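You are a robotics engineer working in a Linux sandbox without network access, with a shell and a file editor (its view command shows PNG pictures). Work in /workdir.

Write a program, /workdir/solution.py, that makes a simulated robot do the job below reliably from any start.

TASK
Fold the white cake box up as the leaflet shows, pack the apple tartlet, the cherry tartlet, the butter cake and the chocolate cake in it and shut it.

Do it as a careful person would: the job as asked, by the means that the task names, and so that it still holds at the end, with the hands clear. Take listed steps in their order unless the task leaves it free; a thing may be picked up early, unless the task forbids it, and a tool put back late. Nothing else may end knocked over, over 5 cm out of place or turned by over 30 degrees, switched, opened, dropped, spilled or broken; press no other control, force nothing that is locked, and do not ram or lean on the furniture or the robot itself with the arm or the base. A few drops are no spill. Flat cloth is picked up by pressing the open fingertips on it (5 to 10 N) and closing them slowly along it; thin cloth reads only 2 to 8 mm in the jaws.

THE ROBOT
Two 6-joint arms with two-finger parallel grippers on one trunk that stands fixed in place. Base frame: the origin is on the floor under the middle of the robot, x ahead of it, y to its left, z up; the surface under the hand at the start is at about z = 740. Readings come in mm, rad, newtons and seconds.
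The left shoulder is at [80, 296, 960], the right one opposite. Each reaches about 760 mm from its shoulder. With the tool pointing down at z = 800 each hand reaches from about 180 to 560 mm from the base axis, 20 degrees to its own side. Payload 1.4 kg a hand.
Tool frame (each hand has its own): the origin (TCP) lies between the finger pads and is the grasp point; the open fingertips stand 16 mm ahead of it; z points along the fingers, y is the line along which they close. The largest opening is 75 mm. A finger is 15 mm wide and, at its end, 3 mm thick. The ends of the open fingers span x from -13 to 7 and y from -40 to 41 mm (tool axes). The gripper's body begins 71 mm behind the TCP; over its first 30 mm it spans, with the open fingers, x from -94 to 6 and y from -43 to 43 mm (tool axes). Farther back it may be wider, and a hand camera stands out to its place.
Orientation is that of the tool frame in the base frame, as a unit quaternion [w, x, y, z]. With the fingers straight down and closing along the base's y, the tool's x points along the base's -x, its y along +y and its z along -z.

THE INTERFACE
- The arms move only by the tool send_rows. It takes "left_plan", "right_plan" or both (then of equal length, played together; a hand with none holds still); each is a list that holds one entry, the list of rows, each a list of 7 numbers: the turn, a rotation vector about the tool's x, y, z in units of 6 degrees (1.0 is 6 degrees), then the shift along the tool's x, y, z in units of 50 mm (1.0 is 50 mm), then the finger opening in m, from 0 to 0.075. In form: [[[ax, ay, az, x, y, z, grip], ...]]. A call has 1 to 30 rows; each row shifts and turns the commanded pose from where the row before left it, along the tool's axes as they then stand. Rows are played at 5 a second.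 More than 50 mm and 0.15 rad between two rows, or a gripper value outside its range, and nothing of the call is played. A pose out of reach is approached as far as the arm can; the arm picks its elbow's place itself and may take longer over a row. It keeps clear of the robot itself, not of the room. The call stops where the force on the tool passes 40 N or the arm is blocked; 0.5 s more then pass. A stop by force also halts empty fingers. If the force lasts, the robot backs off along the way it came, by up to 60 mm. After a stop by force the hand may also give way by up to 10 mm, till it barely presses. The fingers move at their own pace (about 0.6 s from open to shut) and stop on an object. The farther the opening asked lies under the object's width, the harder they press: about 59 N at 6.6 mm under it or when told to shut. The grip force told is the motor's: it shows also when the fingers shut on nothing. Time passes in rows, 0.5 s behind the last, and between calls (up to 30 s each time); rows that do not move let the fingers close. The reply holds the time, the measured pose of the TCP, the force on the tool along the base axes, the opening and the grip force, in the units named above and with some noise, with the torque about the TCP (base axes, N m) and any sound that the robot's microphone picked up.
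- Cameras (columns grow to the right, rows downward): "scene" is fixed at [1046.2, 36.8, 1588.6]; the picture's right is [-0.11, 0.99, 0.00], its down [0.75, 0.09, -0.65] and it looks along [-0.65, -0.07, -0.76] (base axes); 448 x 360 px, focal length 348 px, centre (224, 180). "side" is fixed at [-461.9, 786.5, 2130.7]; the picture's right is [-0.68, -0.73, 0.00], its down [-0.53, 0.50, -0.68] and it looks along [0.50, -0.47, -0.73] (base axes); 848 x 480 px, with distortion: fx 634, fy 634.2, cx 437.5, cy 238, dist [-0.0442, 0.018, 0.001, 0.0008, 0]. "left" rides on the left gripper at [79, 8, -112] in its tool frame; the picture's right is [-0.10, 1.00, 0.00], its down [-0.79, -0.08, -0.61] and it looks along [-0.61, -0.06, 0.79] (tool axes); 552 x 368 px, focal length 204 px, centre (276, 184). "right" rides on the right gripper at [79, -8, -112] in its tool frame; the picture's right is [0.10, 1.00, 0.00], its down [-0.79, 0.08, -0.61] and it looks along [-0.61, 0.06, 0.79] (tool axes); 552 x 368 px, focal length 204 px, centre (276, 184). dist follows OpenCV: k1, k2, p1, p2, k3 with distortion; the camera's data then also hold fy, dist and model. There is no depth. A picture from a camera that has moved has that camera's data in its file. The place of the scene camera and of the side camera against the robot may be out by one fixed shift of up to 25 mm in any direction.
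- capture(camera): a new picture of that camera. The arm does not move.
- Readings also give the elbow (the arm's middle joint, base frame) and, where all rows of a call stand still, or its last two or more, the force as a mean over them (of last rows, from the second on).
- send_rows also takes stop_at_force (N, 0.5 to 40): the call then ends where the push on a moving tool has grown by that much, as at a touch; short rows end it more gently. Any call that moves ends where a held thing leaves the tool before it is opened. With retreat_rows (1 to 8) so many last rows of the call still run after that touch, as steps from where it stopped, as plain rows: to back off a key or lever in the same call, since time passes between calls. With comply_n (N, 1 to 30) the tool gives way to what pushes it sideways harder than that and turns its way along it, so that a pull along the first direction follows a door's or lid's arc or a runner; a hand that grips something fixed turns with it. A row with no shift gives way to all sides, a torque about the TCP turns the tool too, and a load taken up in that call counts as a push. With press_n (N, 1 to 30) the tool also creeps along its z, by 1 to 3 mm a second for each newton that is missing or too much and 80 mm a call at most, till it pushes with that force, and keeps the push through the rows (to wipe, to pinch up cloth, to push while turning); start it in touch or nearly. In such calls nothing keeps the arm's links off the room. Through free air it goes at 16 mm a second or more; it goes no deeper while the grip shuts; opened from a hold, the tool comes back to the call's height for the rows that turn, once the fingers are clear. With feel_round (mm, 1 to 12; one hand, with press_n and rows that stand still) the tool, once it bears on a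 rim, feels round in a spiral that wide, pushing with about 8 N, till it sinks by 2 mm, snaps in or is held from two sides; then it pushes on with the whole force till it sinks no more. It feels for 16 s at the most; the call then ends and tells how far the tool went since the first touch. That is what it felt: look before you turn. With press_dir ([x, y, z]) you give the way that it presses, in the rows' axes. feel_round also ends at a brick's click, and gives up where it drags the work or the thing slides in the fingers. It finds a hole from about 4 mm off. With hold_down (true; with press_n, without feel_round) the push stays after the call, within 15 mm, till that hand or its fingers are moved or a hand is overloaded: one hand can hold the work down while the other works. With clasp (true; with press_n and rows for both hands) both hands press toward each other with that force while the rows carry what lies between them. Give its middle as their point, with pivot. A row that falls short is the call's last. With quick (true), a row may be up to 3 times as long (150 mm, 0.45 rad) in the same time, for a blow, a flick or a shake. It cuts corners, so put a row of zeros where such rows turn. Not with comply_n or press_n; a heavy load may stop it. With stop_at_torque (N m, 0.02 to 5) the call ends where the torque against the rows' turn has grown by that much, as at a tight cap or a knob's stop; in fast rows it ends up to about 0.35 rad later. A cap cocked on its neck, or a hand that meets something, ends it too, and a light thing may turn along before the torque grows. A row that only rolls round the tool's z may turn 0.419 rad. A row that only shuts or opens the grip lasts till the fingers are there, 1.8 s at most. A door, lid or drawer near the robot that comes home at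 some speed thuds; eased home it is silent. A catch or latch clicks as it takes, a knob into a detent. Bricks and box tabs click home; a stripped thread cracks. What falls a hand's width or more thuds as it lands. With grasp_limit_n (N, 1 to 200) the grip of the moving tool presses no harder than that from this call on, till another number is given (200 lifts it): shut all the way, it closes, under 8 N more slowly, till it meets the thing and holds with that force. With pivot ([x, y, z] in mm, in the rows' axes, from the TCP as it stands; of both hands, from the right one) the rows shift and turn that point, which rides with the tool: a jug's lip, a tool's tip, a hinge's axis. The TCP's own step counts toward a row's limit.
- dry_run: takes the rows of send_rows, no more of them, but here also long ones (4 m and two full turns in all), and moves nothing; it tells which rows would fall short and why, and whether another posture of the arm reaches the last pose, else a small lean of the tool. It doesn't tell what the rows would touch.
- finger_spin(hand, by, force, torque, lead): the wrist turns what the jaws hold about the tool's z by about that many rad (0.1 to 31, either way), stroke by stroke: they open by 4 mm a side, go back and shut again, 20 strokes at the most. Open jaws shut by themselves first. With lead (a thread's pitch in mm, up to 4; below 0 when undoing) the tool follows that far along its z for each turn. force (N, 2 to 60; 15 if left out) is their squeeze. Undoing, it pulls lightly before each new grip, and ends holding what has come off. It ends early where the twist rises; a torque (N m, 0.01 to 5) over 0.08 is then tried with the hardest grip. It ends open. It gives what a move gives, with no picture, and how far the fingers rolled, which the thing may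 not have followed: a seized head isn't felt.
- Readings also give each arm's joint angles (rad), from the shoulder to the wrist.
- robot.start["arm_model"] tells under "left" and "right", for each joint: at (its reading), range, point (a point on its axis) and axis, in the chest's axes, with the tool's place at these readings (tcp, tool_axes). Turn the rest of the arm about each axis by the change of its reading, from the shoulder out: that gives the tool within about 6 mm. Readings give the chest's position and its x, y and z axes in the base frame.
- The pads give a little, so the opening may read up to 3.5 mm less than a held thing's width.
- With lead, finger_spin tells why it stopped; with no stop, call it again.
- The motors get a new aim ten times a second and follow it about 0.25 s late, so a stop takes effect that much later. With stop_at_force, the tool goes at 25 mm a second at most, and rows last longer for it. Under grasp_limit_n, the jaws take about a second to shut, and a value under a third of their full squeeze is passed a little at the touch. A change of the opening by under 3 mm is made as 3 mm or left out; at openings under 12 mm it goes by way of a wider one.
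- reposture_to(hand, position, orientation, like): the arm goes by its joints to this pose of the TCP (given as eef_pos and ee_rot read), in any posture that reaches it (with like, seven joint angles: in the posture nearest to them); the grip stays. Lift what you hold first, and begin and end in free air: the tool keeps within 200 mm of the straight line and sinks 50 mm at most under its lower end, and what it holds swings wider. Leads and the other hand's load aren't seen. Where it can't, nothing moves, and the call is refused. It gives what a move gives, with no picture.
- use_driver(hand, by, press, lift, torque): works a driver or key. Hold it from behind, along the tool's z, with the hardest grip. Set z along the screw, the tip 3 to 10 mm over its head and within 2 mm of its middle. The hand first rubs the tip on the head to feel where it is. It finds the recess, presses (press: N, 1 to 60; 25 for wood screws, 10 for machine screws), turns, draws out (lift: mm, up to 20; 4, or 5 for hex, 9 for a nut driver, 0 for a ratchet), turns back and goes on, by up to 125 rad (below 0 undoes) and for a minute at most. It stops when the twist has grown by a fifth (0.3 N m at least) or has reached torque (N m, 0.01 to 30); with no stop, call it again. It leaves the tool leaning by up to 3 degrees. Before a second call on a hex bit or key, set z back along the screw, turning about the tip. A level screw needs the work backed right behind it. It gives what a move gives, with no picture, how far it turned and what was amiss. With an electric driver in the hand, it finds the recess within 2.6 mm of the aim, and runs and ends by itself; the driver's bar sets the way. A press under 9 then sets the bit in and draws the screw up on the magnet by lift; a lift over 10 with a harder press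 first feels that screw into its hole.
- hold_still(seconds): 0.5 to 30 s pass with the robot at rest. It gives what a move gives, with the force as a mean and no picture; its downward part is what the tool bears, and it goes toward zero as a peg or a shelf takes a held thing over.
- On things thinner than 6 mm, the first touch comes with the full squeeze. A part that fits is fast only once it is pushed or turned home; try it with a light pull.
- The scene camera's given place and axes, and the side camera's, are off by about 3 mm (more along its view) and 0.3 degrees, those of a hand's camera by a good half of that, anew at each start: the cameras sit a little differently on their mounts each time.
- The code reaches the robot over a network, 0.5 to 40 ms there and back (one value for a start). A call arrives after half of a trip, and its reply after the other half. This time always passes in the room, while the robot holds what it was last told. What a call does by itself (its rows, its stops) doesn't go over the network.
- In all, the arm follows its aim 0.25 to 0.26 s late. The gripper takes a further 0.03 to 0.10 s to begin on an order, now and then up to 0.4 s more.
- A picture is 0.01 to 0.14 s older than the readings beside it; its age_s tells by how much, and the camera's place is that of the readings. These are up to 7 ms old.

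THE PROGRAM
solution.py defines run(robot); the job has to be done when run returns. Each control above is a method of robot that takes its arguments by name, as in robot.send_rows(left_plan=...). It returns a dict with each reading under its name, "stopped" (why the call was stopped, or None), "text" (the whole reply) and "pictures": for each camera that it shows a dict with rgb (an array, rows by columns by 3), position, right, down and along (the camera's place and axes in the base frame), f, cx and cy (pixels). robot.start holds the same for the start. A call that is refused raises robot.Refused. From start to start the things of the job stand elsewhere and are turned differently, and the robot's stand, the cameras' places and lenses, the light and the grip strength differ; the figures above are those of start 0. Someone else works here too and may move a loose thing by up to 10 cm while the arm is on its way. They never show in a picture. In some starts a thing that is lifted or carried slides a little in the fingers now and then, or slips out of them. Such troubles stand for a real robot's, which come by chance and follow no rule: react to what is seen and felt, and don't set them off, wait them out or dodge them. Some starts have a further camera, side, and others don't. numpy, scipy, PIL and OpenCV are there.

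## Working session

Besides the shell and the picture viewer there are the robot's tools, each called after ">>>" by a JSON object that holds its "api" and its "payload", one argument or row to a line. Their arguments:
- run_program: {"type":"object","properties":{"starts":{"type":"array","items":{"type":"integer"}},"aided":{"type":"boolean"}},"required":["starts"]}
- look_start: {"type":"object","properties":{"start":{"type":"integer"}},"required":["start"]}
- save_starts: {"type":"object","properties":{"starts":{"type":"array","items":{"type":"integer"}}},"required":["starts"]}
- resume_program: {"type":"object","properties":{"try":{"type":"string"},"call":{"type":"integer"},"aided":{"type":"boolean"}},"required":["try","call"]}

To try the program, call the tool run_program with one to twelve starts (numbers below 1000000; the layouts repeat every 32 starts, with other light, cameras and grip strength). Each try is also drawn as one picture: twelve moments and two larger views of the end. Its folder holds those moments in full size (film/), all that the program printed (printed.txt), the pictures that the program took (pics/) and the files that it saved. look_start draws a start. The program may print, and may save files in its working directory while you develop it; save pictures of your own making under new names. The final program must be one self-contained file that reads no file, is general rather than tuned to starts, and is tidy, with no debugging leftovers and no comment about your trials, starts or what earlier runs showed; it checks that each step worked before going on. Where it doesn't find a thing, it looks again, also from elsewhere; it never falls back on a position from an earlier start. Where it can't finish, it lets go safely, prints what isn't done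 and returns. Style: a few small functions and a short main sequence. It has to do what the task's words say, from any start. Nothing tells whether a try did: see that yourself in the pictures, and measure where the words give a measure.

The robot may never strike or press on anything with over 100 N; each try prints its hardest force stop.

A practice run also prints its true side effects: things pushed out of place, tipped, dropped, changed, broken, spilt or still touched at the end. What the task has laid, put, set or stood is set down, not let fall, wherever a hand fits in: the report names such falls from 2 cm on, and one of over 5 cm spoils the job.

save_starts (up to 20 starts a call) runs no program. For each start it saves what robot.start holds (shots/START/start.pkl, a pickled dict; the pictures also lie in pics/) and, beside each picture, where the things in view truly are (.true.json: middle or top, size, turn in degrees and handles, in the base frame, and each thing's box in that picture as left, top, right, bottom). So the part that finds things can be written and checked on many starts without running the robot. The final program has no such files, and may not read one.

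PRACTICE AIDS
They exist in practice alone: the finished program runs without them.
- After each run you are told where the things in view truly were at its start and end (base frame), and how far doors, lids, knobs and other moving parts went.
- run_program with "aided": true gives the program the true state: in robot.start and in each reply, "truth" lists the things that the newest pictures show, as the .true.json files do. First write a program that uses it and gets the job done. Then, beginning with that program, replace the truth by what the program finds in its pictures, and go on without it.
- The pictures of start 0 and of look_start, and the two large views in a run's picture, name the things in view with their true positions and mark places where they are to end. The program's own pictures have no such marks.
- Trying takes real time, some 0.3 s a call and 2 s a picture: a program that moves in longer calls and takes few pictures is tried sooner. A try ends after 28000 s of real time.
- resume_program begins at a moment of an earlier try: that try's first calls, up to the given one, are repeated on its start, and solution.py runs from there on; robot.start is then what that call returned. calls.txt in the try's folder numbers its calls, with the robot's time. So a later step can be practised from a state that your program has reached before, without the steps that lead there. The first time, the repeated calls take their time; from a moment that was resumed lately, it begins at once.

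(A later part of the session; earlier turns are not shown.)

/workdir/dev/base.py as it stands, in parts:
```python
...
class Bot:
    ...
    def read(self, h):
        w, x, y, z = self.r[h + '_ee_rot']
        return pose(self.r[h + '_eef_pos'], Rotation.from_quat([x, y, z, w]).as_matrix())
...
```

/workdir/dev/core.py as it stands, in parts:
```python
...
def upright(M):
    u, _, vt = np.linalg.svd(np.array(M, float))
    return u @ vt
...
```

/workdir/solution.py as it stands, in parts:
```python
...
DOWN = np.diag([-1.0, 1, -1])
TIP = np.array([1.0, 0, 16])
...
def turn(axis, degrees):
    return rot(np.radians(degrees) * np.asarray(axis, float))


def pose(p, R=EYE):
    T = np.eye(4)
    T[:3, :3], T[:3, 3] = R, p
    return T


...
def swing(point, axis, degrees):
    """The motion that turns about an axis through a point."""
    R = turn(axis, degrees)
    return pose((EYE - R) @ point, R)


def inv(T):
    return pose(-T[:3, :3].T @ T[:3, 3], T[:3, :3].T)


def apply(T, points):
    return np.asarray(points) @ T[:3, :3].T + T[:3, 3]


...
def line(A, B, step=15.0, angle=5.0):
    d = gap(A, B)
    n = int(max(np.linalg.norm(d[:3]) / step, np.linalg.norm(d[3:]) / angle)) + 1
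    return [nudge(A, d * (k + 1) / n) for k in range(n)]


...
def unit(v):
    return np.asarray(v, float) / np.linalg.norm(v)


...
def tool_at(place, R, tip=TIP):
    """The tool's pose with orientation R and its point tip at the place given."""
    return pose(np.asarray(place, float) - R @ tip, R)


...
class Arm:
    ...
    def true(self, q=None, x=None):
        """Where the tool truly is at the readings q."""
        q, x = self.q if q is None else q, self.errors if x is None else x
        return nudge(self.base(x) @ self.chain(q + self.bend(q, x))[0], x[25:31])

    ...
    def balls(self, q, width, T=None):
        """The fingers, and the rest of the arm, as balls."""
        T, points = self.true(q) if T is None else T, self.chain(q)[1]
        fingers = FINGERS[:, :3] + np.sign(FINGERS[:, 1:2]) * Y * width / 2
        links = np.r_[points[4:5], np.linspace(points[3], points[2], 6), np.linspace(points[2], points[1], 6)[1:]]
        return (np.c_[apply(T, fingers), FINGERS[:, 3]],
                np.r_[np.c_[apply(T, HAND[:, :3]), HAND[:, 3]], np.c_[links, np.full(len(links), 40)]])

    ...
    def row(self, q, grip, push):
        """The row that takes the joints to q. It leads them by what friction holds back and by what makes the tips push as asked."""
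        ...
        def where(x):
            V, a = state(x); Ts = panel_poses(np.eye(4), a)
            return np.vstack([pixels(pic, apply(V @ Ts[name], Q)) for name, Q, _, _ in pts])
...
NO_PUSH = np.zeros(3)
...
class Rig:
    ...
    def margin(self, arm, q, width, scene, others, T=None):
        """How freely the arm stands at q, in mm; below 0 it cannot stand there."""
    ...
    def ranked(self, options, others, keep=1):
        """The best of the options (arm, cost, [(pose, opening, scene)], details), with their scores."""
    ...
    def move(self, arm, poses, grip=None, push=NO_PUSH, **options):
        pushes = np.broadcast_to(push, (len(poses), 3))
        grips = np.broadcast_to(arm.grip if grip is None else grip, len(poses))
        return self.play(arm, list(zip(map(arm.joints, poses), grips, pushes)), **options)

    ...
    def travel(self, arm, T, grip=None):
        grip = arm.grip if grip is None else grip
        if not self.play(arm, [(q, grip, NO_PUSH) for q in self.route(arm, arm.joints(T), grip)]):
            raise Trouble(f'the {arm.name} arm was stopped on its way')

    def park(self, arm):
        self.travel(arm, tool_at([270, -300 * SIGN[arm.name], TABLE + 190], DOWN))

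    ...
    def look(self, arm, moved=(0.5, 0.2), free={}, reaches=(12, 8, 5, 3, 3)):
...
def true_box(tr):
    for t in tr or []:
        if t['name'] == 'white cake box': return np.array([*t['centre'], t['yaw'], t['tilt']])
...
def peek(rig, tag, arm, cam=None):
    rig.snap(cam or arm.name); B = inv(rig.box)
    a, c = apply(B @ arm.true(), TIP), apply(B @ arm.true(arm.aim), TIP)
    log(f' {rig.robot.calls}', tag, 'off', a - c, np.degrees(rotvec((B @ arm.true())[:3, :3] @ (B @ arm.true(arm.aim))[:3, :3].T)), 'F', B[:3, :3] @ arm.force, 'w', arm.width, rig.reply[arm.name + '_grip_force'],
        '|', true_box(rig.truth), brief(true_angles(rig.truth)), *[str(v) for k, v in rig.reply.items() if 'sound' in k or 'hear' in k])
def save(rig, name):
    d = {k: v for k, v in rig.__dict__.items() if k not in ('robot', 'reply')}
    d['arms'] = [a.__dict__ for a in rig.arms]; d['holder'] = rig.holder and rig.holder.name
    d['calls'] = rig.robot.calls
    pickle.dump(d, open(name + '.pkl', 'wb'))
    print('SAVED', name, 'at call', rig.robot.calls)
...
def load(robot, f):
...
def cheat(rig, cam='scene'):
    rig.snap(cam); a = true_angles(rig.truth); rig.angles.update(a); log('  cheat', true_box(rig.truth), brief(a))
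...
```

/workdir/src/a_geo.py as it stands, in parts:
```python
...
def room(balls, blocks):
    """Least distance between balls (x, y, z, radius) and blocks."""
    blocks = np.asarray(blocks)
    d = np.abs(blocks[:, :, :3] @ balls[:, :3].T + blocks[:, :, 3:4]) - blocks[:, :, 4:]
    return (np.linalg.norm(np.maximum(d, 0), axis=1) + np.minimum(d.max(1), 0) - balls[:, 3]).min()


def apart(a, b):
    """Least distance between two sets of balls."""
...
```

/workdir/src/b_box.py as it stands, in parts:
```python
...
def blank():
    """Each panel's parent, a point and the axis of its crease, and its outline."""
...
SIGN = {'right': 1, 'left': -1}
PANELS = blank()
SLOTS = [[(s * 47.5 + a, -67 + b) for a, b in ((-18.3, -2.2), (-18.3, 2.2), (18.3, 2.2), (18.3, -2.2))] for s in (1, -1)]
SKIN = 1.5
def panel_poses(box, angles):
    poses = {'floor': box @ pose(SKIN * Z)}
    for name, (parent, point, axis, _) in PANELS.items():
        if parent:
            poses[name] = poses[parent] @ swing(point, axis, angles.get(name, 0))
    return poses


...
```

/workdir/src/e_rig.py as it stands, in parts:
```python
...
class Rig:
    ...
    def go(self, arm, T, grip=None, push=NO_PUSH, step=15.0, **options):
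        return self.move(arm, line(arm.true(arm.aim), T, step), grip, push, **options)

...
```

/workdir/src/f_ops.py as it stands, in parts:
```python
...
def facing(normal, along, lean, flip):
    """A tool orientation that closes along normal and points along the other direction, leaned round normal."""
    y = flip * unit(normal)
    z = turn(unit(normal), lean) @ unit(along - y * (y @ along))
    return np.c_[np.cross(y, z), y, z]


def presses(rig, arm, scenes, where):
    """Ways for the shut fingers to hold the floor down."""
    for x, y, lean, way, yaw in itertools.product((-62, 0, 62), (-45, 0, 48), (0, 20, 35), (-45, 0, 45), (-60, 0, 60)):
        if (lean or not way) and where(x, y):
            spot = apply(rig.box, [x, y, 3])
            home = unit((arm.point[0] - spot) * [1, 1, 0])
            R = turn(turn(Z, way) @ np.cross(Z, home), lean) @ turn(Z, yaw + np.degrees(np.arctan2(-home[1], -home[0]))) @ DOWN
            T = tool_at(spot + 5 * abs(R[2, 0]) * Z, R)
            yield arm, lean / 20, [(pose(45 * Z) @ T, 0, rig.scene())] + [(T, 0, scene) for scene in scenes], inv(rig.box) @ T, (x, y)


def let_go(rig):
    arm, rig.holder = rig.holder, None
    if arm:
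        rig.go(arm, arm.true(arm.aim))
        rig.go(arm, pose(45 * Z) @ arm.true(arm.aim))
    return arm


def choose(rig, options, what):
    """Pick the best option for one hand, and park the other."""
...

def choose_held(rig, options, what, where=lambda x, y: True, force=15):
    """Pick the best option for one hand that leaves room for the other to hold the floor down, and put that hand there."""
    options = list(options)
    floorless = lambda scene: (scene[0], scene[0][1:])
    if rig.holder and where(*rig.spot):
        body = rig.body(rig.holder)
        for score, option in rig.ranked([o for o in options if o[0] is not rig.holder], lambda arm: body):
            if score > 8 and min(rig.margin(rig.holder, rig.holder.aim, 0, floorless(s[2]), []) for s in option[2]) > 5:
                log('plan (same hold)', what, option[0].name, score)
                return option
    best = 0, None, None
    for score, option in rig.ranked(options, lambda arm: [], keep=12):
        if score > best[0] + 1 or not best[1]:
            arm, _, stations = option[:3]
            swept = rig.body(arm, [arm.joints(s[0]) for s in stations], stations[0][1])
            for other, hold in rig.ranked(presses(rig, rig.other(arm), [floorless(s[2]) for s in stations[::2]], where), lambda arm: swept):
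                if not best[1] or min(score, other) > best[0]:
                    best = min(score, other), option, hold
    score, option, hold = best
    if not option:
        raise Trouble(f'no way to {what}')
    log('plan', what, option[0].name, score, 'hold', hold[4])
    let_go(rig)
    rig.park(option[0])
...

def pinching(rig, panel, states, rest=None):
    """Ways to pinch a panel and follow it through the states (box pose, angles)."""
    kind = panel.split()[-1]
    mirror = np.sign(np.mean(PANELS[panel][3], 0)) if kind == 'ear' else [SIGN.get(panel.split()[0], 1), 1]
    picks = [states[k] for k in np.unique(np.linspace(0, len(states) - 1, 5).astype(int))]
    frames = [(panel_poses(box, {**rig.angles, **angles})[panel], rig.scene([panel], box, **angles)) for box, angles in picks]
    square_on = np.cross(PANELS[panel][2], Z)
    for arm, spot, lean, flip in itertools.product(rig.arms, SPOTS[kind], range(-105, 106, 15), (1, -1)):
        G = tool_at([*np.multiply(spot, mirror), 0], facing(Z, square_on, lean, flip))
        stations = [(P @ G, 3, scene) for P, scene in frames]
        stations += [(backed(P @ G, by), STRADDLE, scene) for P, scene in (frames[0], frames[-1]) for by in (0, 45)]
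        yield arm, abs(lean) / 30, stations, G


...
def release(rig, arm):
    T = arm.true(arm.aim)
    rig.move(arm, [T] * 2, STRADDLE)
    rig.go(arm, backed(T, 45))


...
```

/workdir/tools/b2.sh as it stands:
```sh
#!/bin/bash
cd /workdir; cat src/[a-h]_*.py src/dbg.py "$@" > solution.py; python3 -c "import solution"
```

View /workdir/view/a.png

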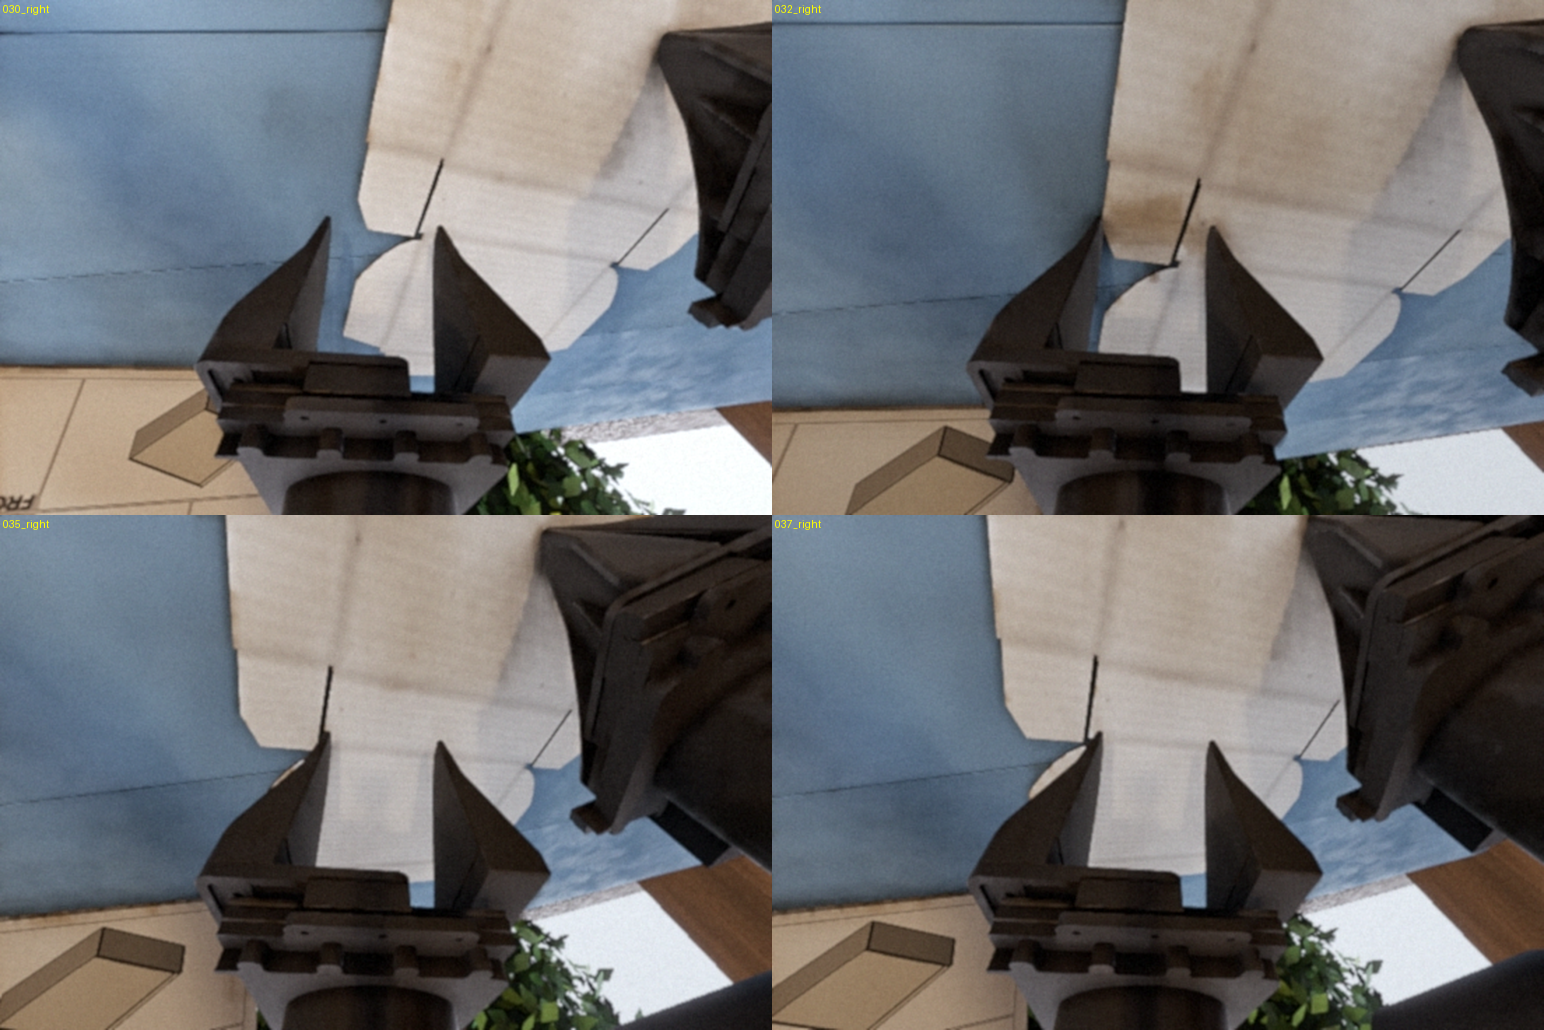

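```bash
cd /workdir && grep -n "def prying" -A42 runs/014_start20/solution.py; cat dev/e7.py; cat runs/012_start20/printed.txt | cut -c1-220; cat runs/013_start20/printed.txt | cut -c1-220
```

```text
635:def prying(rig, hand):
636-    """Ways to lift an ear of this side by rubbing a fingertip up its cut corner."""
637-    s, width = SIGN[hand], 45
638-    for end, corner in (('front', [127, -120.2, -SKIN]), ('back', [127, 114.5, -SKIN])):
639-        ear, corner = f'{hand} {end} ear', np.array(corner) * [s, 1, 1]
640-        out = unit([0.88 * s, 0.47 * np.sign(corner[1]), 0])
641-        arc = [apply(panel_poses(np.eye(4), {ear: a, hand + ' side': min(a, 21) / 3})[ear], corner) for a in np.arange(0, 46, 3)]
642-        scene = rig.scene([ear, hand + ' side', 'front', 'back'])
643-        for arm, lean, flip in itertools.product(rig.arms, (0, -15, 15, -30, 30), (1, -1)):
644-            R = facing(0.14 * Z - out, -Z, lean, flip)
645-            path = [tool_at(p + 5 * abs(R[2, 0]) * Z, R, TIP - flip * width / 2 * Y) for p in arc]
646-            stations = [pose(12 * out + 30 * Z) @ path[0], pose(12 * out) @ path[0], path[8], path[-1]]
647-            yield arm, abs(lean) / 6, [(rig.box @ T, width, scene) for T in stations], ear, out, path
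648-
649-
650-def pry(rig, hand, ear):
651-    arm, _, stations, ear, out, path = choose_held(rig, [o for o in prying(rig, hand) if o[3] == ear], 'pry an ear')
652-    rig.travel(arm, stations[0][0], stations[0][1])
653-    rig.look(arm)
654-    box = rig.box
655-    play = lambda rows: rig.move(arm, [box @ pose(off * out + up * Z) @ T for T, off, up, _, _ in rows],
656-                                 push=[box[:3, :3] @ (lift * Z - press * out) for _, _, _, press, lift in rows])
657-    play([(path[0], *row) for row in ((11, 18, 0, 0), (10, 9, 0, 0), (10, 4, 0, 0), (10, 1, 0, 0), (10, 0, 0, -1), (7, 0, 1, -1), (3, 0, 1.5, -1), (0, 0, 2.5, -1), (0, 0, 3.5, -1), (0, 0, 4.5, -1))])
658-    play([(T, 0, 0, 4.5, 1) for T in path[1:]] + [(path[-1], *row) for row in ((0, 0, 2, 0), (0, 0, 0, 0), (8, 0, 0, 0), (20, 0, 0, 0))])
659-    rig.angles[ear] = 25
660-    rig.look(arm, free={ear: 12, hand + ' side': 2})
661-    return ear
662-
663-
664-def lifting(rig, hand, ear):
665-    """Ways to put a finger under the bent ear, slide it on under the side and raise that."""
666-    s, e, side = SIGN[hand], -1 if 'front' in ear else 1, hand + ' side'
667-    scene = rig.scene([ear, side])
668-    for arm, width, roll, lean, flip in itertools.product(rig.arms, (45, 70), (48, 42), (0, -15, 15, -30, 30), (1, -1)):
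669-        def at(radius, angle, y, up=1.5):
670-            R = facing(turn(s * Y, roll - 0.3 * angle) @ (-s * X), -Z, lean, flip)
671-            p = np.array([s * 86.5, e * y, up + 5 * abs(R[2, 0])]) + turn(-s * Y, angle) @ (s * radius * X)
672-            return tool_at(p, R, TIP - flip * width / 2 * Y)
673-        path = [at(62, 0, 104, 25), at(58, 0, 104), at(34, 0, 104), at(34, 0, 45)] + [at(34 - a / 10, a, 45) for a in range(5, 56, 5)]
674-        yield arm, abs(lean) / 6 + (48 - roll) / 3, [(rig.box @ path[k], width, scene) for k in (0, 1, 2, 3, 8, 14)], path
675-
676-
677-def lift_side(rig, hand, ear):
def run(robot):
    rig = load(robot, '010_start20/hold.pkl')
    L, R = rig.arms
    B0 = Rz(90) @ DOWN
    B = rig.box; W = B[:3, :3]
    w = 40
    f2 = np.array([1, -w / 2, 16])
    def at(x, z, roll, F=(0, 0)):
        return B @ hand([x, 0, z], Ry(roll) @ B0, f2), w, W @ [F[0], 0, F[1]]
    H = lambda z: B @ hand([-40, 0, z], Ry(-25) @ B0)
    rig.play({L: [(H(3), 0, np.array([0, 0, -f])) for f in (14, 18, 22)]})
    for roll, F, down in ((3, 12, 6), (0, 16, 6), (8, 16, 10)):
        rig.go(R, *at(146, 12, roll), step=10); rig.look(R)
        B = rig.box
        rig.play({R: [at(143, 4, roll), at(143, 1, roll), at(143, 0, roll, (0, -2))]}); show(rig, R, 'down', f2)
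        rig.play({R: [at(140, 0, roll, (-1, -2)), at(137, 0, roll, (-2, -2)), at(134, 0, roll, (-3, -2)), at(134, 0, roll, (-F * .6, -down)), at(134, 0, roll, (-F, -down))]}); show(rig, R, 'edge', f2)
        last = 0
        for th in range(6, 70, 6):
            rig.play({R: [at(86.5 + 47.5 * np.cos(a), 47.5 * np.sin(a), roll, (-F, 1)) for a in np.radians(np.linspace(last, th, 3)[1:])]}); show(rig, R, th, f2); tell(rig, cam='right')
            last = th
            if th > 6 and rig.reply['right_grip_force'] < 1: break
        a = np.radians(th)
        rig.go(R, *at(86.5 + 47.5 * np.cos(a), 47.5 * np.sin(a), roll))
        rig.go(R, *at(155, 47.5 * np.sin(a) + 5, roll), step=10); tell(rig, 'released', cam='right')
        if true_angles(rig.truth).get('sideR', 0) > 6: break
    save(rig, 'end')
    rig.robot.hold_still(seconds=10); tell(rig, cam='right')
  look right 140 142 246 dx [-0.2  2.   1.1 -0.1 -0.2  0.3] box [ 401.7   42.2 -103.8]
down right tip [145.2  -1.2  -0.3] off [ 2.3 -1.2 -0.3] rot [-0.1 -0.3 -0.3] F [0.7 0.6 4.1] w 39.8 gf 0.1 []
edge right tip [129.6   0.7   0.2] off [-4.3  0.8  0.2] rot [ 0.1  1.  -0.5] F [11.7  0.4  6.2] w 40.9 gf 5.3 []
6 right tip [128.7   0.6   4.9] off [-5.   0.6 -0.1] rot [ 0.2  1.2 -0.4] F [11.   0.4 -2.6] w 40.9 gf 5.6 []
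 T ([403.0, 38.0, 741.0], -104.0, 0) {'sideR': 4.1}
12 right tip [128.3   0.7   9.5] off [-4.6  0.7 -0.4] rot [-0.   1.1 -0.4] F [11.5 -0.6 -2.4] w 41.1 gf 5.2 []
 T ([403.0, 39.0, 741.0], -104.0, 0) {'sideR': 10.3}
18 right tip [127.6   0.7  12.9] off [-4.1  0.7 -1.7] rot [ 0.   1.1 -0.3] F [10.9 -0.6 -3.6] w 41.1 gf 5.1 []
 T ([403.0, 39.0, 741.0], -104.0, 0) {'sideR': 14.3}
24 right tip [126.1   1.3  17.3] off [-3.8  1.3 -2. ] rot [ 0.1  1.1 -0.2] F [10.5 -0.4 -1.9] w 40.9 gf 4.7 []
 T ([403.0, 39.0, 741.0], -104.0, 0) {'sideR': 19.7}
30 right tip [58.9 10.5 45.4] off [-68.7  10.5  21.6] rot [ 3.6 14.   0.8] F [-2.3  0.8 -0.2] w 40.0 gf 0.0 []
 T ([403.0, 39.0, 741.0], -104.0, 0) {'sideR': 7.8}
released T ([403.0, 39.0, 741.0], -104.0, 0) {'sideR': 7.8}
SAVED end at call 39
 T ([403.0, 39.0, 741.0], -104.0, 0) {'sideR': 7.8}
  look right 170 172 278 dx [ 2.   0.3  0.4 -0.   0.1  0. ] box [ 402.3   41.6 -103.5]
down right tip [ 142.8 -129.6   -0.4] off [ 7.  -5.  -0.4] rot [-0.6 -1.2 -0.3] F [1.  0.1 7.2] w 45.1 gf 0.4 []
edge right tip [ 126.7 -119.6    0.5] off [-0.3  0.3  0.5] rot [ 0.2  0.  -0.3] F [ 4.1 -1.6  0.9] w 45.1 gf 1.0 []
15 right tip [ 124.4 -117.3   18. ] off [-1.2  1.4  1.1] rot [ 0.5  0.5 -0.4] F [ 4.5 -1.8 -1.2] w 45.3 gf 2.1 []
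 T ([403.0, 39.0, 741.0], -104.0, 0) {'fearR': 14.9, 'sideR': 4.4}
32 right tip [ 123.1 -111.7   31.8] off [-1.1  1.5  1.3] rot [ 0.9  0.5 -0.2] F [ 4.3 -2.4 -0.4] w 45.3 gf 1.1 []
 T ([403.0, 39.0, 741.0], -104.0, 0) {'fearR': 28.8, 'sideR': 7.0}
released T ([403.0, 39.0, 741.0], -104.0, 0) {'fearR': 8.7, 'sideR': 0.7}
STOP None ["right hand out of reach, approached as far as the arm canrow 7 (row 7: the arm would meet the robot's body; short by 2.0 mm and 0.105 rad)"]
ready right tip [ 149.1 -114.2   14.1] off [0. 0. 0.] rot [0. 0. 0.] F [ 0.3 -0.4  1.1] w 45.1 gf 0.1 []
STOP None ["right hand out of reach, approached as far as the arm canrow 1 (row 1: the arm would meet the robot's body; short by 7.0 mm and 0.14 rad)"]
under right tip [ 149.4 -114.2   14. ] off [0. 0. 0.] rot [0. 0. 0.] F [-0.2  1.4  0.4] w 45.1 gf 0.0 []
 T ([403.0, 39.0, 741.0], -104.0, 0) {'fearR': 8.7, 'sideR': 0.7}
SAVED under at call 36
STOP None ["right hand out of reach, approached as far as the arm canrow 1 (row 1: the arm would meet the robot's body; short by 18.0 mm and 0.14 rad)"]
-80 right tip [ 149.4 -114.2   14. ] off [0. 0. 0.] rot [0. 0. 0.] F [-1.1  0.   0.6] w 45.1 gf 0.1 []
 T ([403.0, 39.0, 741.0], -104.0, 0) {'fearR': 8.7, 'sideR': 0.7}
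STOP None ["right hand out of reach, approached as far as the arm canrow 1 (row 1: the arm would meet the robot's body; short by 30.0 mm and 0.14 rad)"]
-50 right tip [ 149.4 -114.2   14. ] off [0. 0. 0.] rot [0. 0. 0.] F [-0.4  0.2  0.8] w 45.1 gf 0.0 []
 T ([403.0, 39.0, 741.0], -104.0, 0) {'fearR': 8.7, 'sideR': 0.7}
-20 right tip [112.8 -15.2   7. ] off [-11.1   4.9   5.5] rot [1.9 2.4 0.8] F [ 0.7 -1.5  1.3] w 45.1 gf 0.1 []
 T ([403.0, 39.0, 741.0], -104.0, 0) {'sideR': 0.7, 'fearR': 8.7}
lift right tip [ 96.5 -15.8  38.8] off [-16.7   4.3  16.3] rot [1.  5.1 1.8] F [ 0.7 -0.2 -0.7] w 45.1 gf 0.2 []
 T ([403.0, 39.0, 741.0], -104.0, 0) {'sideR': 0.7, 'fearR': 8.7}
SAVED lift at call 44
```

```bash
cd /workdir
python3 - <<'E'
import re
p='src/b_box.py'; s=open(p).read()
s=s.replace("""    poses = {'floor': box @ pose(SKIN * Z)}
""","""    \"\"\"Besides the creases' angles, roll raises the right end of the floor and pitch the back end.\"\"\"
    roll, pitch = angles.get('roll', 0), angles.get('pitch', 0)
    poses = {'floor': box @ pose(SKIN * Z) @ swing(-86.5 * np.sign(roll) * X, -Y, roll) @ swing(-74 * np.sign(pitch) * Y, X, pitch)}
""")
open(p,'w').write(s)
p='src/f_ops.py'; s=open(p).read()
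a=s.index('def presses'); b=s.index('def let_go')
s=s[:a]+'''FLOOR = list(itertools.product((-62, 0, 62), (-45, 0, 48)))


def presses(rig, arm, scenes, spots):
    """Ways for the shut fingers to hold the box down at one of the spots."""
    for (x, y), lean, way, yaw in itertools.product(spots, (0, 20, 35), (-45, 0, 45), (-60, 0, 60)):
        if lean or not way:
            spot = apply(rig.box, [x, y, 3])
            home = unit((arm.point[0] - spot) * [1, 1, 0])
            R = turn(turn(Z, way) @ np.cross(Z, home), lean) @ turn(Z, yaw + np.degrees(np.arctan2(-home[1], -home[0]))) @ DOWN
            T = tool_at(spot + 5 * abs(R[2, 0]) * Z, R)
            yield arm, lean / 20, [(pose(45 * Z) @ T, 0, rig.scene())] + [(pose(6 * Z) @ T, 0, scene) for scene in scenes], inv(rig.box) @ T, (x, y)


'''+s[b:]
s=s.replace("what, where=lambda x, y: True, force=15):","what, spots=FLOOR, force=15):")
s=s.replace("    floorless = lambda scene: (scene[0], scene[0][1:])\n    if rig.holder and where(*rig.spot):","    whole = lambda scene: (scene[0], scene[0])\n    if rig.holder and rig.spot in spots:")
s=s.replace("rig.margin(rig.holder, rig.holder.aim, 0, floorless(s[2]), [])","rig.margin(rig.holder, rig.holder.aim, 0, whole(s[2]), [], pose(6 * Z) @ rig.holder.true(rig.holder.aim))")
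s=s.replace("[floorless(s[2]) for s in stations[::2]], where)","[whole(s[2]) for s in stations[::2]], spots)")
a=s.index('def prying'); b=s.index('def pinching')
s=s[:a]+'''def tilted(hand, by):
    """The angles with this side's end of the blank raised while the other side stays on the table."""
    return {'roll': SIGN[hand] * by, OPPOSITE[hand] + ' side': by}


def prying(rig, hand):
    """Ways to raise the edge of a side by the friction of one fingertip."""
    s, width = SIGN[hand], 45
    states = [tilted(hand, by) for by in np.r_[0:6:0.75, 6:43:2]]
    frames = [panel_poses(np.eye(4), angles)['floor'] for angles in states]
    pushes = [F[:3, :3] @ [-4 * s, 0, 1.2] for F in frames]
    scenes = {k: rig.scene(PANELS, **states[k]) for k in (0, 16, -1)}
    for arm, y, lean, flip in itertools.product(rig.arms, (20, -20, 50, -50), (0, -15, 15, -30, 30), (1, -1)):
        R = facing([-s, 0, 0.14], -Z, lean, flip)
        path = [tool_at(apply(F, [s * 134, y, -SKIN]) + 5 * abs(R[2, 0]) * Z, R, TIP - flip * width / 2 * Y) for F in frames]
        stations = [(pose([12 * s, 0, 30]) @ path[0], 0), (pose([12 * s, 0, 0]) @ path[0], 0), (path[16], 16), (path[-1], -1)]
        yield arm, abs(lean) / 4 + abs(y - 20) / 30, [(rig.box @ T, width, scenes[k]) for T, k in stations], path, pushes


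def pry(rig, hand):
    s = SIGN[hand]
    arm, _, stations, path, pushes = choose_held(rig, prying(rig, hand), 'pry up the blank', [(-s * 103, y) for y in (0, -35, 35)], 18)
    rig.travel(arm, stations[0][0], stations[0][1])
    rig.look(arm)
    box = rig.box
    play = lambda rows: rig.move(arm, [box @ pose([off * s, 0, up]) @ T for T, off, up, _ in rows], push=[box[:3, :3] @ row[3] for row in rows])
    play([(path[0], off, up, [-press * s, 0, -down]) for off, up, press, down in
          ((11, 18, 0, 0), (10, 9, 0, 0), (10, 4, 0, 0), (10, 1, 0, 0), (10, 0, 0, 1.5), (7, 0, 1, 2), (3, 0, 1.5, 2), (0, 0, 2.5, 2), (0, 0, 3.5, 2), (0, 0, 4.5, 2))])
    peek(rig, 'edge', arm)
    play([(T, 0, 0, push) for T, push in zip(path[:12], pushes[:12])]); peek(rig, 'up', arm)
    play([(T, 0, 0, push) for T, push in zip(path[12:], pushes[12:])]); peek(rig, 'top', arm)
    play([(T, 0, 0, push * [1, 1, 0]) for T, push in zip(path[:13:-2], pushes[:13:-2])] + [(path[14], off, 0, NO_PUSH) for off in (0, 8, 20, 35)])
    rig.angles.update(tilted(hand, 16)); peek(rig, 'off', arm)


def scooping(rig, hand):
    """Ways to take a side whose edge is off the table by its faces, and to bring it upright."""
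    s, side, width = SIGN[hand], hand + ' side', 40
    low = abs(rig.angles.get('roll', 0))
    up = {**rig.angles, **(tilted(hand, low + 10) if low else {'roll': s * 10})}
    before, after = (panel_poses(np.eye(4), angles)[side] for angles in (rig.angles, up))
    scene = rig.scene([side])
    for arm, y, slope, lean, flip in itertools.product(rig.arms, (0, -35, 35), (42, 52), (0, -15, 15, -30, 30, -45, 45), (1, -1)):
        tilt = turn(-s * Y, slope)
        R = facing(tilt @ Z, tilt @ (-s * X), lean, flip)

        def at(P, depth, under, width):
            tip = apply(P, [s * 134, y, -SKIN]) + tilt @ [-s * depth, 0, -under]
            tip += tilt @ (s * X) * max(0, 2 + 5 * abs(R[2, 0]) - tip[2]) / tilt[2, 0] / s
            return tool_at(tip, R, TIP - flip * width / 2 * Y)
        path = [(at(before, -35, 12, width), width), (at(before, -6, 8, width), width), (at(before, 26, 5, width), width),
                (at(after, 26, 0, width), width), (at(after, 26, 0, 3), 3)]
        held = {**up, side: slope - low - 10}
        G = inv(panel_poses(np.eye(4), held)[side]) @ path[-1][0]
        G[2, 3] = 0
        stations = [(rig.box @ T, w, scene) for T, w in path[:3]] + [(rig.box @ path[-1][0], 3, rig.scene([side], **held))]
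        stations += [(panel_poses(rig.box, {side: a})[side] @ G, 3, rig.scene([side], roll=0, **{side: a})) for a in (slope, 90, 118)]
        yield arm, abs(lean) / 8 + (slope - 42) / 4 + abs(y) / 30, stations, path, held, G


def scoop(rig, hand):
    body = rig.body(rig.holder) if rig.holder else []
    options = [o for o in scooping(rig, hand) if o[0] is not rig.holder]
    arm, _, stations, path, held, G = rig.ranked([o[:2] + (o[2][:4],) + o[3:] for _, o in rig.ranked(options, lambda arm: [], keep=30)], lambda arm: body)[0][1] if rig.holder else choose(rig, options, 'scoop')
    rig.travel(arm, stations[0][0], stations[0][1])
    rig.look(arm, free={'roll': 5} if rig.holder else {hand + ' side': 5})
    for (A, a), (B, b) in zip(path, path[1:]):
        poses = line(rig.box @ A, rig.box @ B, 6 if a == b else 3)
        rig.move(arm, poses + poses[-1:] * (a != b) * 2, np.r_[np.linspace(a, b, len(poses) + 1)[1:], [0] * (a != b) * 2]); peek(rig, 'scoop', arm)
    rig.angles.update(held)
    return arm, G


'''+s[b:]
open(p,'w').write(s)
p='src/b_box.py'; s=open(p).read()
s=s.replace("PANELS = blank()","OPPOSITE = {'right': 'left', 'left': 'right'}\nPANELS = blank()")
open(p,'w').write(s)
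E
cat > dev/f3.py <<'E'
def run(robot):
    rig = load(robot, '014_start20/cal')
    side = 'right side'
    pry(rig, 'right'); save(rig, 'pry')
    if true_box(rig.truth)[4] < 5: return
    arm, G = scoop(rig, 'right'); save(rig, 'scoop')
    rig.park(let_go(rig)); peek(rig, 'free', arm)
    r, a = rig.angles['roll'], rig.angles[side]
    follow = lambda states, g=None: rig.move(arm, [panel_poses(rig.box, {**rig.angles, **angles})[side] @ G for angles in states], g)
    follow([{'roll': r * (1 - t), side: a + t * (r + 5)} for t in np.linspace(0, 1, 10)]); peek(rig, 'down', arm)
    a += r + 5; rig.angles.update({'roll': 0, side: a, 'left side': 16}); save(rig, 'down')
    sweep = lambda a, b: [{side: v} for v in np.linspace(a, b, int(abs(b - a) / 5) + 2)]
    for top, wait in ((80, 0), (80, 10), (90, 0), (112, 0)):
        follow(sweep(a, top), 0); peek(rig, f'bent {top}', arm)
        if wait: rig.robot.hold_still(seconds=wait)
        a = top - 22
        follow(sweep(top, a)); follow(sweep(a, a), 45); peek(rig, 'open', arm)
        if top == 90: rig.robot.hold_still(seconds=10); peek(rig, 'later', arm)
    release(rig, arm); cheat(rig, 'right'); save(rig, 'fold')
E
tools/b2.sh dev/f3.py && python3 - <<'E'
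import sys,time; sys.path.insert(0,'/workdir')
from solution import *
rig=load(None,'014_start20/cal')
t=time.time()
print([(s,o[0].name,o[1]) for s,o in rig.ranked(prying(rig,'right'),lambda a:[],3)],time.time()-t)
rig.angles.update(tilted('right',16))
print([(s,o[0].name,o[1]) for s,o in rig.ranked(scooping(rig,'right'),lambda a:[],3)],time.time()-t)
o=rig.ranked(scooping(rig,'right'),lambda a:[],3)[0][1]
print(o[-1], o[-2]); print([apply(T,TIP) for T,w in o[3]])
E
```

```text
Traceback (most recent call last):
  File "<stdin>", line 5, in <module>
  File "/workdir/solution.py", line 436, in ranked
    least = min(least, self.margin(arm, arm.joints(T), width, scene, others(arm), T))
                       ~~~~~~~~~~~^^^^^^^^^^^^^^^^^^^^^^^^^^^^^^^^^^^^^^^^^^^^^^^^^^
  File "/workdir/solution.py", line 419, in margin
    return min(slack, room(body, [TOP, *things, *scene[0]]) - 5, room(fingers, things) - 3, 4 * room(fingers, scene[1]),
                                                                                                ~~~~^^^^^^^^^^^^^^^^^^^
  File "/workdir/solution.py", line 100, in room
    d = np.abs(blocks[:, :, :3] @ balls[:, :3].T + blocks[:, :, 3:4]) - blocks[:, :, 4:]
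               ~~~~~~^^^^^^^^^^
IndexError: too many indices for array: array is 1-dimensional, but 3 were indexed
```

```bash
cd /workdir && python3 - <<'E'
p='src/a_geo.py'; s=open(p).read()
s=s.replace("    blocks = np.asarray(blocks)\n","    blocks = np.reshape(blocks, (-1, 3, 5))\n").replace("- balls[:, 3]).min()\n\n\ndef apart","- balls[:, 3]).min(initial=1e3)\n\n\ndef apart")
open(p,'w').write(s)
E
tools/b2.sh dev/f3.py && python3 - <<'E'
import sys,time; sys.path.insert(0,'/workdir')
from solution import *
rig=load(None,'014_start20/cal')
t=time.time()
print([(s,o[0].name,o[1]) for s,o in rig.ranked(prying(rig,'right'),lambda a:[],3)],time.time()-t)
rig.angles.update(tilted('right',16))
print([(s,o[0].name,o[1]) for s,o in rig.ranked(scooping(rig,'right'),lambda a:[],3)],time.time()-t)
o=rig.ranked(scooping(rig,'right'),lambda a:[],3)[0][1]
print(o[-1], o[-2]); print([apply(T,TIP) for T,w in o[3]])
E
```

```text
[(20.0, 'right', 0.0), (19.0, 'right', 1.0), (18.666666666666668, 'right', 1.3333333333333333)] 0.043750762939453125
[(16.958333333333332, 'right', 3.041666666666667), (14.458333333333332, 'right', 5.541666666666667), (np.float64(12.893784455802852), 'right', 3.75)] 0.655158281326294
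[[ -0.3  -0.   -1.  121.5]
 [ -1.    0.    0.3 -38.2]
 [ -0.    1.   -0.    0. ]
 [  0.    0.    0.    1. ]] {'roll': 26, 'left side': 26, 'right side': 16}
[array([146.5, -35. ,  90.2]), array([122.3, -35. ,  73.8]), array([ 96.5, -35. ,  54.6]), array([ 79.6, -35. ,  94.3]), array([ 92. , -35. ,  80.5])]
```

>>> {"api": "resume_program", "payload": {
  "try": "014_start20",
  "call": 15,
  "aided": true
}}

```text
start 20: the program ran to its end; ended at 58 s after 14 calls; force stops 0; side effects: cake box left side is still touched; picture: runs/016_start20/film.png
truly, at the start (base frame, mm): white cake box middle [403.0, 38.0, 741.0], turned -104.0 degrees; apple tartlet middle [360.0, 291.0, 757.0], turned 1.0 degrees; white cake box inside top [405.0, 38.0, 743.0], turned -104.0 degrees; cherry tartlet middle [359.0, 377.0, 757.0], turned 41.0 degrees; butter cake middle [294.0, -331.0, 757.0], turned -6.0 degrees; chocolate cake middle [380.0, -324.0, 757.0], turned 34.0 degrees; white cake box right side middle [377.0, -69.0, 741.0], turned to 0.0 degrees (shut 90.0, open 0.0); white cake box right front ear middle [280.0, -44.0, 741.0], turned to -0.0 degrees (shut 90.0, open 0.0); white cake box left front ear middle [333.0, 169.0, 741.0], turned to -0.0 degrees (shut 90.0, open 0.0); white cake box right back ear middle [471.0, -92.0, 741.0], turned to 0.0 degrees (shut 90.0, open 0.0); white cake box front wall middle [308.0, 62.0, 741.0], turned to -0.0 degrees (shut 90.0, open 0.0); white cake box wall top middle [282.0, 68.0, 741.0], turned to -0.0 degrees (shut 90.0, open 0.0); white cake box inner wall middle [257.0, 75.0, 741.0], turned to 0.0 degrees (shut 90.0, open 0.0); white cake box left side middle [430.0, 145.0, 741.0],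 turned to 0.0 degrees (shut 90.0, open 0.0); white cake box back wall middle [498.0, 15.0, 741.0], turned to -0.0 degrees (shut 90.0, open 0.0); tartlet board middle [359.0, 334.0, 744.0], turned 1.0 degrees
truly, at the end (base frame, mm): white cake box middle [403.0, 38.0, 742.0], turned -104.0 degrees; apple tartlet middle [360.0, 291.0, 757.0], turned 1.0 degrees; white cake box inside top [405.0, 38.0, 744.0], turned -104.0 degrees; cherry tartlet middle [359.0, 377.0, 757.0], turned 41.0 degrees; butter cake middle [294.0, -331.0, 757.0], turned -6.0 degrees; chocolate cake middle [380.0, -324.0, 757.0], turned 34.0 degrees; white cake box left side middle [430.0, 145.0, 741.0], turned to 0.5 degrees (shut 90.0, open 0.0); white cake box right side middle [376.0, -69.0, 743.0], turned to 0.6 degrees (shut 90.0, open 0.0); white cake box left front ear middle [333.0, 169.0, 742.0], turned to 0.0 degrees (shut 90.0, open 0.0); white cake box left back ear middle [524.0, 121.0, 742.0], turned to 0.1 degrees (shut 90.0, open 0.0); white cake box right back ear middle [471.0, -92.0, 743.0], turned to -0.2 degrees (shut 90.0, open 0.0); white cake box front wall middle [308.0, 62.0, 742.0], turned to 0.2 degrees (shut 90.0, open 0.0); white cake box right front ear middle [279.0, -44.0, 743.0], turned to -0.2 degrees (shut 90.0, open 0.0); white cake box back wall middle [498.0, 14.0, 742.0], turned to -0.0 degrees (shut 90.0, open 0.0); white cake box wall top middle [282.0, 68.0, 742.0], turned to -0.0 degrees (shut 90.0, open 0.0); white cake box inner wall middle [256.0, 75.0, 742.0], turned to -0.0 degrees (shut 90.0, open 0.0)
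truly, parts that move: white cake box right side turns from 90 (shut) to 0 (open) degrees: 0 at the start, 0 to 2.9 on the way, 0.6 at the end; white cake box right front ear turns from 90 (shut) to 0 (open) degrees: -0 at the start, -0.2 to -0 on the way, -0.2 at the end; white cake box left front ear turns from 90 (shut) to 0 (open) degrees: -0 at the start, -0 to -0 on the way, 0 at the end; white cake box right back ear turns from 90 (shut) to 0 (open) degrees: 0 at the start, -0.2 to 0 on the way, -0.2 at the end; white cake box front wall turns from 90 (shut) to 0 (open) degrees: -0 at the start, -0 to 1.6 on the way, 0.2 at the end; white cake box wall top turns from 90 (shut) to 0 (open) degrees: -0 at the start, -0 to -0 on the way, -0 at the end; white cake box inner wall turns from 90 (shut) to 0 (open) degrees: 0 at the start, 0 to 0 on the way, -0 at the end; white cake box left side turns from 90 (shut) to 0 (open) degrees: 0 at the start, 0 to 11 on the way, 0.5 at the end
plan pry up the blank right 20.0 hold (-103, 0)
  look18 253 257 377 [ 0.3 -1.3  2.3 -0.2 -0.  -0.1] 
  look21 158 158 266 [ 0.2  1.4  1.5  0.1 -0.   0.1] 
 23 edge off [-2.1  0.1  0.1] [-0.   0.5 -0.2] F [ 6.1 -1.  -0.1] w 45.3 2.2 | [ 403.   38.  742. -104.    0.] 
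 25 up off [-2.1  0.5 -0.9] [-0.3  0.7 -0.3] F [ 4.5 -0.5 -1.3] w 45.3 1.8 | [ 404.   40.  758. -104.   11.] ls=11.0 rs=2.9 fro=1.6 bac=3.1
 27 top off [-20.7   3.2   0. ] [ 1.   4.5 -0. ] F [ 2.8 -2.3 -1. ] w 45.1 0.1 | [ 403.   38.  742. -104.    0.] lw=1.3
 29 off off [-0.2 -2.  -0.5] [-0.3 -0.   0.2] F [-1.9  1.  -0.3] w 45.1 0.0 | [ 403.   38.  742. -104.    0.] 
SAVED pry at call 29
```

```bash
cd /workdir && python3 - <<'E'
p='src/f_ops.py'; s=open(p).read()
s=s.replace("F[:3, :3] @ [-4 * s, 0, 1.2]","F[:3, :3] @ [-7 * s, 0, 1.2]").replace("for y in (0, -35, 35)], 18)","for y in (0, -35, 35)], 26)")
s=s.replace("(0, 0, 2.5, 2), (0, 0, 3.5, 2), (0, 0, 4.5, 2))","(0, 0, 2.5, 3), (0, 0, 4, 3), (0, 0, 5.5, 3), (0, 0, 7, 3))")
s=s.replace("""    play([(T, 0, 0, push) for T, push in zip(path[12:], pushes[12:])]); peek(rig, 'top', arm)
""","""    for k in range(12, len(path), 2):
        play([(T, 0, 0, push) for T, push in zip(path[k:k + 2], pushes[k:k + 2])]); peek(rig, f'top{k}', arm)
        if true_box(rig.truth)[4] < 3: break
""")
open(p,'w').write(s)
E
tools/b2.sh dev/f3.py
```

```text
(no output)
```

>>> {"api": "resume_program", "payload": {
  "try": "014_start20",
  "call": 15,
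  "aided": true
}}

```text
start 20: the program ran to its end; ended at 62 s after 28 calls; force stops 0; side effects: cake box left side is still touched; picture: runs/017_start20/film.png
truly, at the start (base frame, mm): white cake box middle [403.0, 38.0, 741.0], turned -104.0 degrees; apple tartlet middle [360.0, 291.0, 757.0], turned 1.0 degrees; white cake box inside top [405.0, 38.0, 743.0], turned -104.0 degrees; cherry tartlet middle [359.0, 377.0, 757.0], turned 41.0 degrees; butter cake middle [294.0, -331.0, 757.0], turned -6.0 degrees; chocolate cake middle [380.0, -324.0, 757.0], turned 34.0 degrees; white cake box right side middle [377.0, -69.0, 741.0], turned to 0.0 degrees (shut 90.0, open 0.0); white cake box right front ear middle [280.0, -44.0, 741.0], turned to -0.0 degrees (shut 90.0, open 0.0); white cake box left front ear middle [333.0, 169.0, 741.0], turned to -0.0 degrees (shut 90.0, open 0.0); white cake box right back ear middle [471.0, -92.0, 741.0], turned to 0.0 degrees (shut 90.0, open 0.0); white cake box front wall middle [308.0, 62.0, 741.0], turned to -0.0 degrees (shut 90.0, open 0.0); white cake box wall top middle [282.0, 68.0, 741.0], turned to -0.0 degrees (shut 90.0, open 0.0); white cake box inner wall middle [257.0, 75.0, 741.0], turned to 0.0 degrees (shut 90.0, open 0.0); white cake box left side middle [430.0, 145.0, 741.0], turned to 0.0 degrees (shut 90.0, open 0.0); white cake box back wall middle [498.0, 15.0, 741.0], turned to -0.0 degrees (shut 90.0, open 0.0); tartlet board middle [359.0, 334.0, 744.0], turned 1.0 degrees
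truly, at the end (base frame, mm): white cake box middle [403.0, 38.0, 744.0], turned -104.0 degrees; apple tartlet middle [360.0, 291.0, 757.0], turned 1.0 degrees; white cake box inside top [405.0, 38.0, 746.0], turned -104.0 degrees; cherry tartlet middle [359.0, 377.0, 757.0], turned 41.0 degrees; butter cake middle [294.0, -331.0, 757.0], turned -6.0 degrees; chocolate cake middle [380.0, -324.0, 757.0], turned 34.0 degrees; white cake box left side middle [430.0, 145.0, 741.0], turned to 1.7 degrees (shut 90.0, open 0.0); white cake box right side middle [376.0, -68.0, 748.0], turned to 0.7 degrees (shut 90.0, open 0.0); white cake box left front ear middle [333.0, 169.0, 742.0], turned to 0.1 degrees (shut 90.0, open 0.0); white cake box left back ear middle [524.0, 122.0, 742.0], turned to 0.8 degrees (shut 90.0, open 0.0); white cake box right back ear middle [471.0, -92.0, 748.0], turned to 0.0 degrees (shut 90.0, open 0.0); white cake box front wall middle [308.0, 62.0, 744.0], turned to 0.8 degrees (shut 90.0, open 0.0); white cake box right front ear middle [280.0, -44.0, 748.0], turned to 0.0 degrees (shut 90.0, open 0.0); white cake box back wall middle [498.0, 15.0, 744.0], turned to 0.1 degrees (shut 90.0, open 0.0); white cake box wall top middle [282.0, 69.0, 745.0], turned to -0.0 degrees (shut 90.0, open 0.0); white cake box inner wall middle [256.0, 75.0, 745.0], turned to -0.0 degrees (shut 90.0, open 0.0)
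truly, parts that move: white cake box right side turns from 90 (shut) to 0 (open) degrees: 0 at the start, 0 to 7.6 on the way, 0.7 at the end; white cake box right front ear turns from 90 (shut) to 0 (open) degrees: -0 at the start, -0 to -0 on the way, 0 at the end; white cake box left front ear turns from 90 (shut) to 0 (open) degrees: -0 at the start, -0 to 0.1 on the way, 0.1 at the end; white cake box right back ear turns from 90 (shut) to 0 (open) degrees: 0 at the start, 0 to 0 on the way, 0 at the end; white cake box front wall turns from 90 (shut) to 0 (open) degrees: -0 at the start, -0 to 3.4 on the way, 0.8 at the end; white cake box wall top turns from 90 (shut) to 0 (open) degrees: -0 at the start, -0 to -0 on the way, -0 at the end; white cake box inner wall turns from 90 (shut) to 0 (open) degrees: 0 at the start, 0 to 0 on the way, -0 at the end; white cake box left side turns from 90 (shut) to 0 (open) degrees: 0 at the start, 0 to 39.2 on the way, 1.7 at the end
plan pry up the blank right 20.0 hold (-103, 0)
  look18 260 263 377 [ 0.5 -1.5  2.3 -0.3  0.  -0.1] 
  look21 158 158 267 [-0.2  1.   1.6  0.1 -0.   0.1] 
 23 edge off [-2.6 -1.1 -0.3] [-0.4  0.8 -0.2] F [6.4 0.2 1. ] w 45.5 3.0 | [ 403.   38.  742. -104.    0.] 
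 25 up off [-2.9 -0.5 -1.4] [-0.2  1.  -0.1] F [ 6.4 -0.4 -0.4] w 45.5 3.1 | [ 404.   40.  758. -104.   11.] ls=10.8 rs=3.2 fro=1.7 bac=3.1
 27 top12 off [-2.3 -0.8 -2.9] [-0.5  0.5  0. ] F [ 6.2  0.1 -0.8] w 45.5 3.0 | [ 404.   41.  763. -104.   14.] ls=14.3 rs=4.4 fro=2.2 bac=4.0
 29 top14 off [-1.8 -0.9 -3.5] [-0.4  0.7  0. ] F [ 4.7  0.2 -1.5] w 45.5 2.9 | [ 404.   43.  768. -104.   18.] ls=18.0 rs=5.0 fro=2.6 bac=5.0
 31 top16 off [-2.1 -1.  -2.7] [-0.4  0.7 -0.3] F [6.5 0.7 0.2] w 45.5 2.8 | [ 405.   45.  774. -104.   22.] ls=22.2 rs=5.2 fro=2.9 bac=6.2
 33 top18 off [-2.6 -1.4 -0.9] [-0.2  0.7  0.1] F [ 5.9 -0.6  0.6] w 45.5 3.2 | [ 405.   48.  780. -104.   27.] ls=26.6 rs=5.5 fro=3.2 bac=7.5
 35 top20 off [-2.9 -1.5 -1. ] [-0.2  0.8 -0.2] F [ 6.7 -1.7  1.2] w 45.5 2.0 | [ 406.   51.  786. -104.   31.] ls=30.7 rs=5.8 fro=3.3 bac=8.9
 37 top22 off [-2.1 -1.6 -2.2] [-0.2  0.6 -0.1] F [ 7.6 -2.1  1.5] w 45.5 2.5 | [ 407.   53.  790. -104.   34.] ls=34.1 rs=6.3 fro=3.4 bac=10.1
 39 top24 off [-1.1 -1.6 -3.4] [-0.1  0.4 -0.1] F [5.8 0.5 1.6] w 45.5 2.7 | [ 407.   56.  795. -104.   38.] ls=37.6 rs=7.1 fro=3.4 bac=11.3
 41 top26 off [-0.6 -1.7 -4.3] [-0.3 -0.1 -0.2] F [ 8.  -2.8  0.5] w 45.5 2.3 | [ 408.   58.  797. -104.   39.] ls=39.2 rs=7.6 fro=3.4 bac=12.0
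 43 off off [-1.  -4.5 -0.7] [-0.3  0.3  0.2] F [-1.5  1.5 -0.7] w 45.1 0.0 | [ 403.   38.  744. -104.    2.] ls=1.7 rs=0.7 lbe=0.8 fro=0.8
SAVED pry at call 43
```

```bash
cd /workdir && cat > dev/f4.py <<'E'
def run(robot):
    rig = load(robot, '017_start20/pry')
    h = rig.holder
    rig.go(h, h.true(h.aim)); peek(rig, 'eased', h)
    let_go(rig); peek(rig, 'free', h)
    rig.robot.hold_still(seconds=10); peek(rig, 'later', h)
    rig.angles = {}; cheat(rig, 'left'); save(rig, 'free')
    if rig.angles['left side'] < 8: return
    side = 'left side'
    arm, G = scoop(rig, 'left'); save(rig, 'scoop')
    r, a = rig.angles['roll'], rig.angles[side]
    follow = lambda states, g=None: rig.move(arm, [panel_poses(rig.box, {**rig.angles, **angles})[side] @ G for angles in states], g)
    follow([{'roll': r * (1 - t), side: a + t * (abs(r) + 5)} for t in np.linspace(0, 1, 10)]); peek(rig, 'down', arm)
    a += abs(r) + 5; rig.angles.update({'roll': 0, side: a}); save(rig, 'down')
    sweep = lambda a, b: [{side: v} for v in np.linspace(a, b, int(abs(b - a) / 5) + 2)]
    for top, wait in ((80, 0), (80, 10), (90, 0), (112, 0)):
        follow(sweep(a, top), 0); peek(rig, f'bent {top}', arm)
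        if wait: rig.robot.hold_still(seconds=wait)
        a = top - 22
        follow(sweep(top, a)); follow(sweep(a, a), 45); peek(rig, 'open', arm)
        if top == 90: rig.robot.hold_still(seconds=10); peek(rig, 'later', arm)
    release(rig, arm); cheat(rig, 'left'); save(rig, 'fold')
E
tools/b2.sh dev/f4.py
```

```text
(no output)
```

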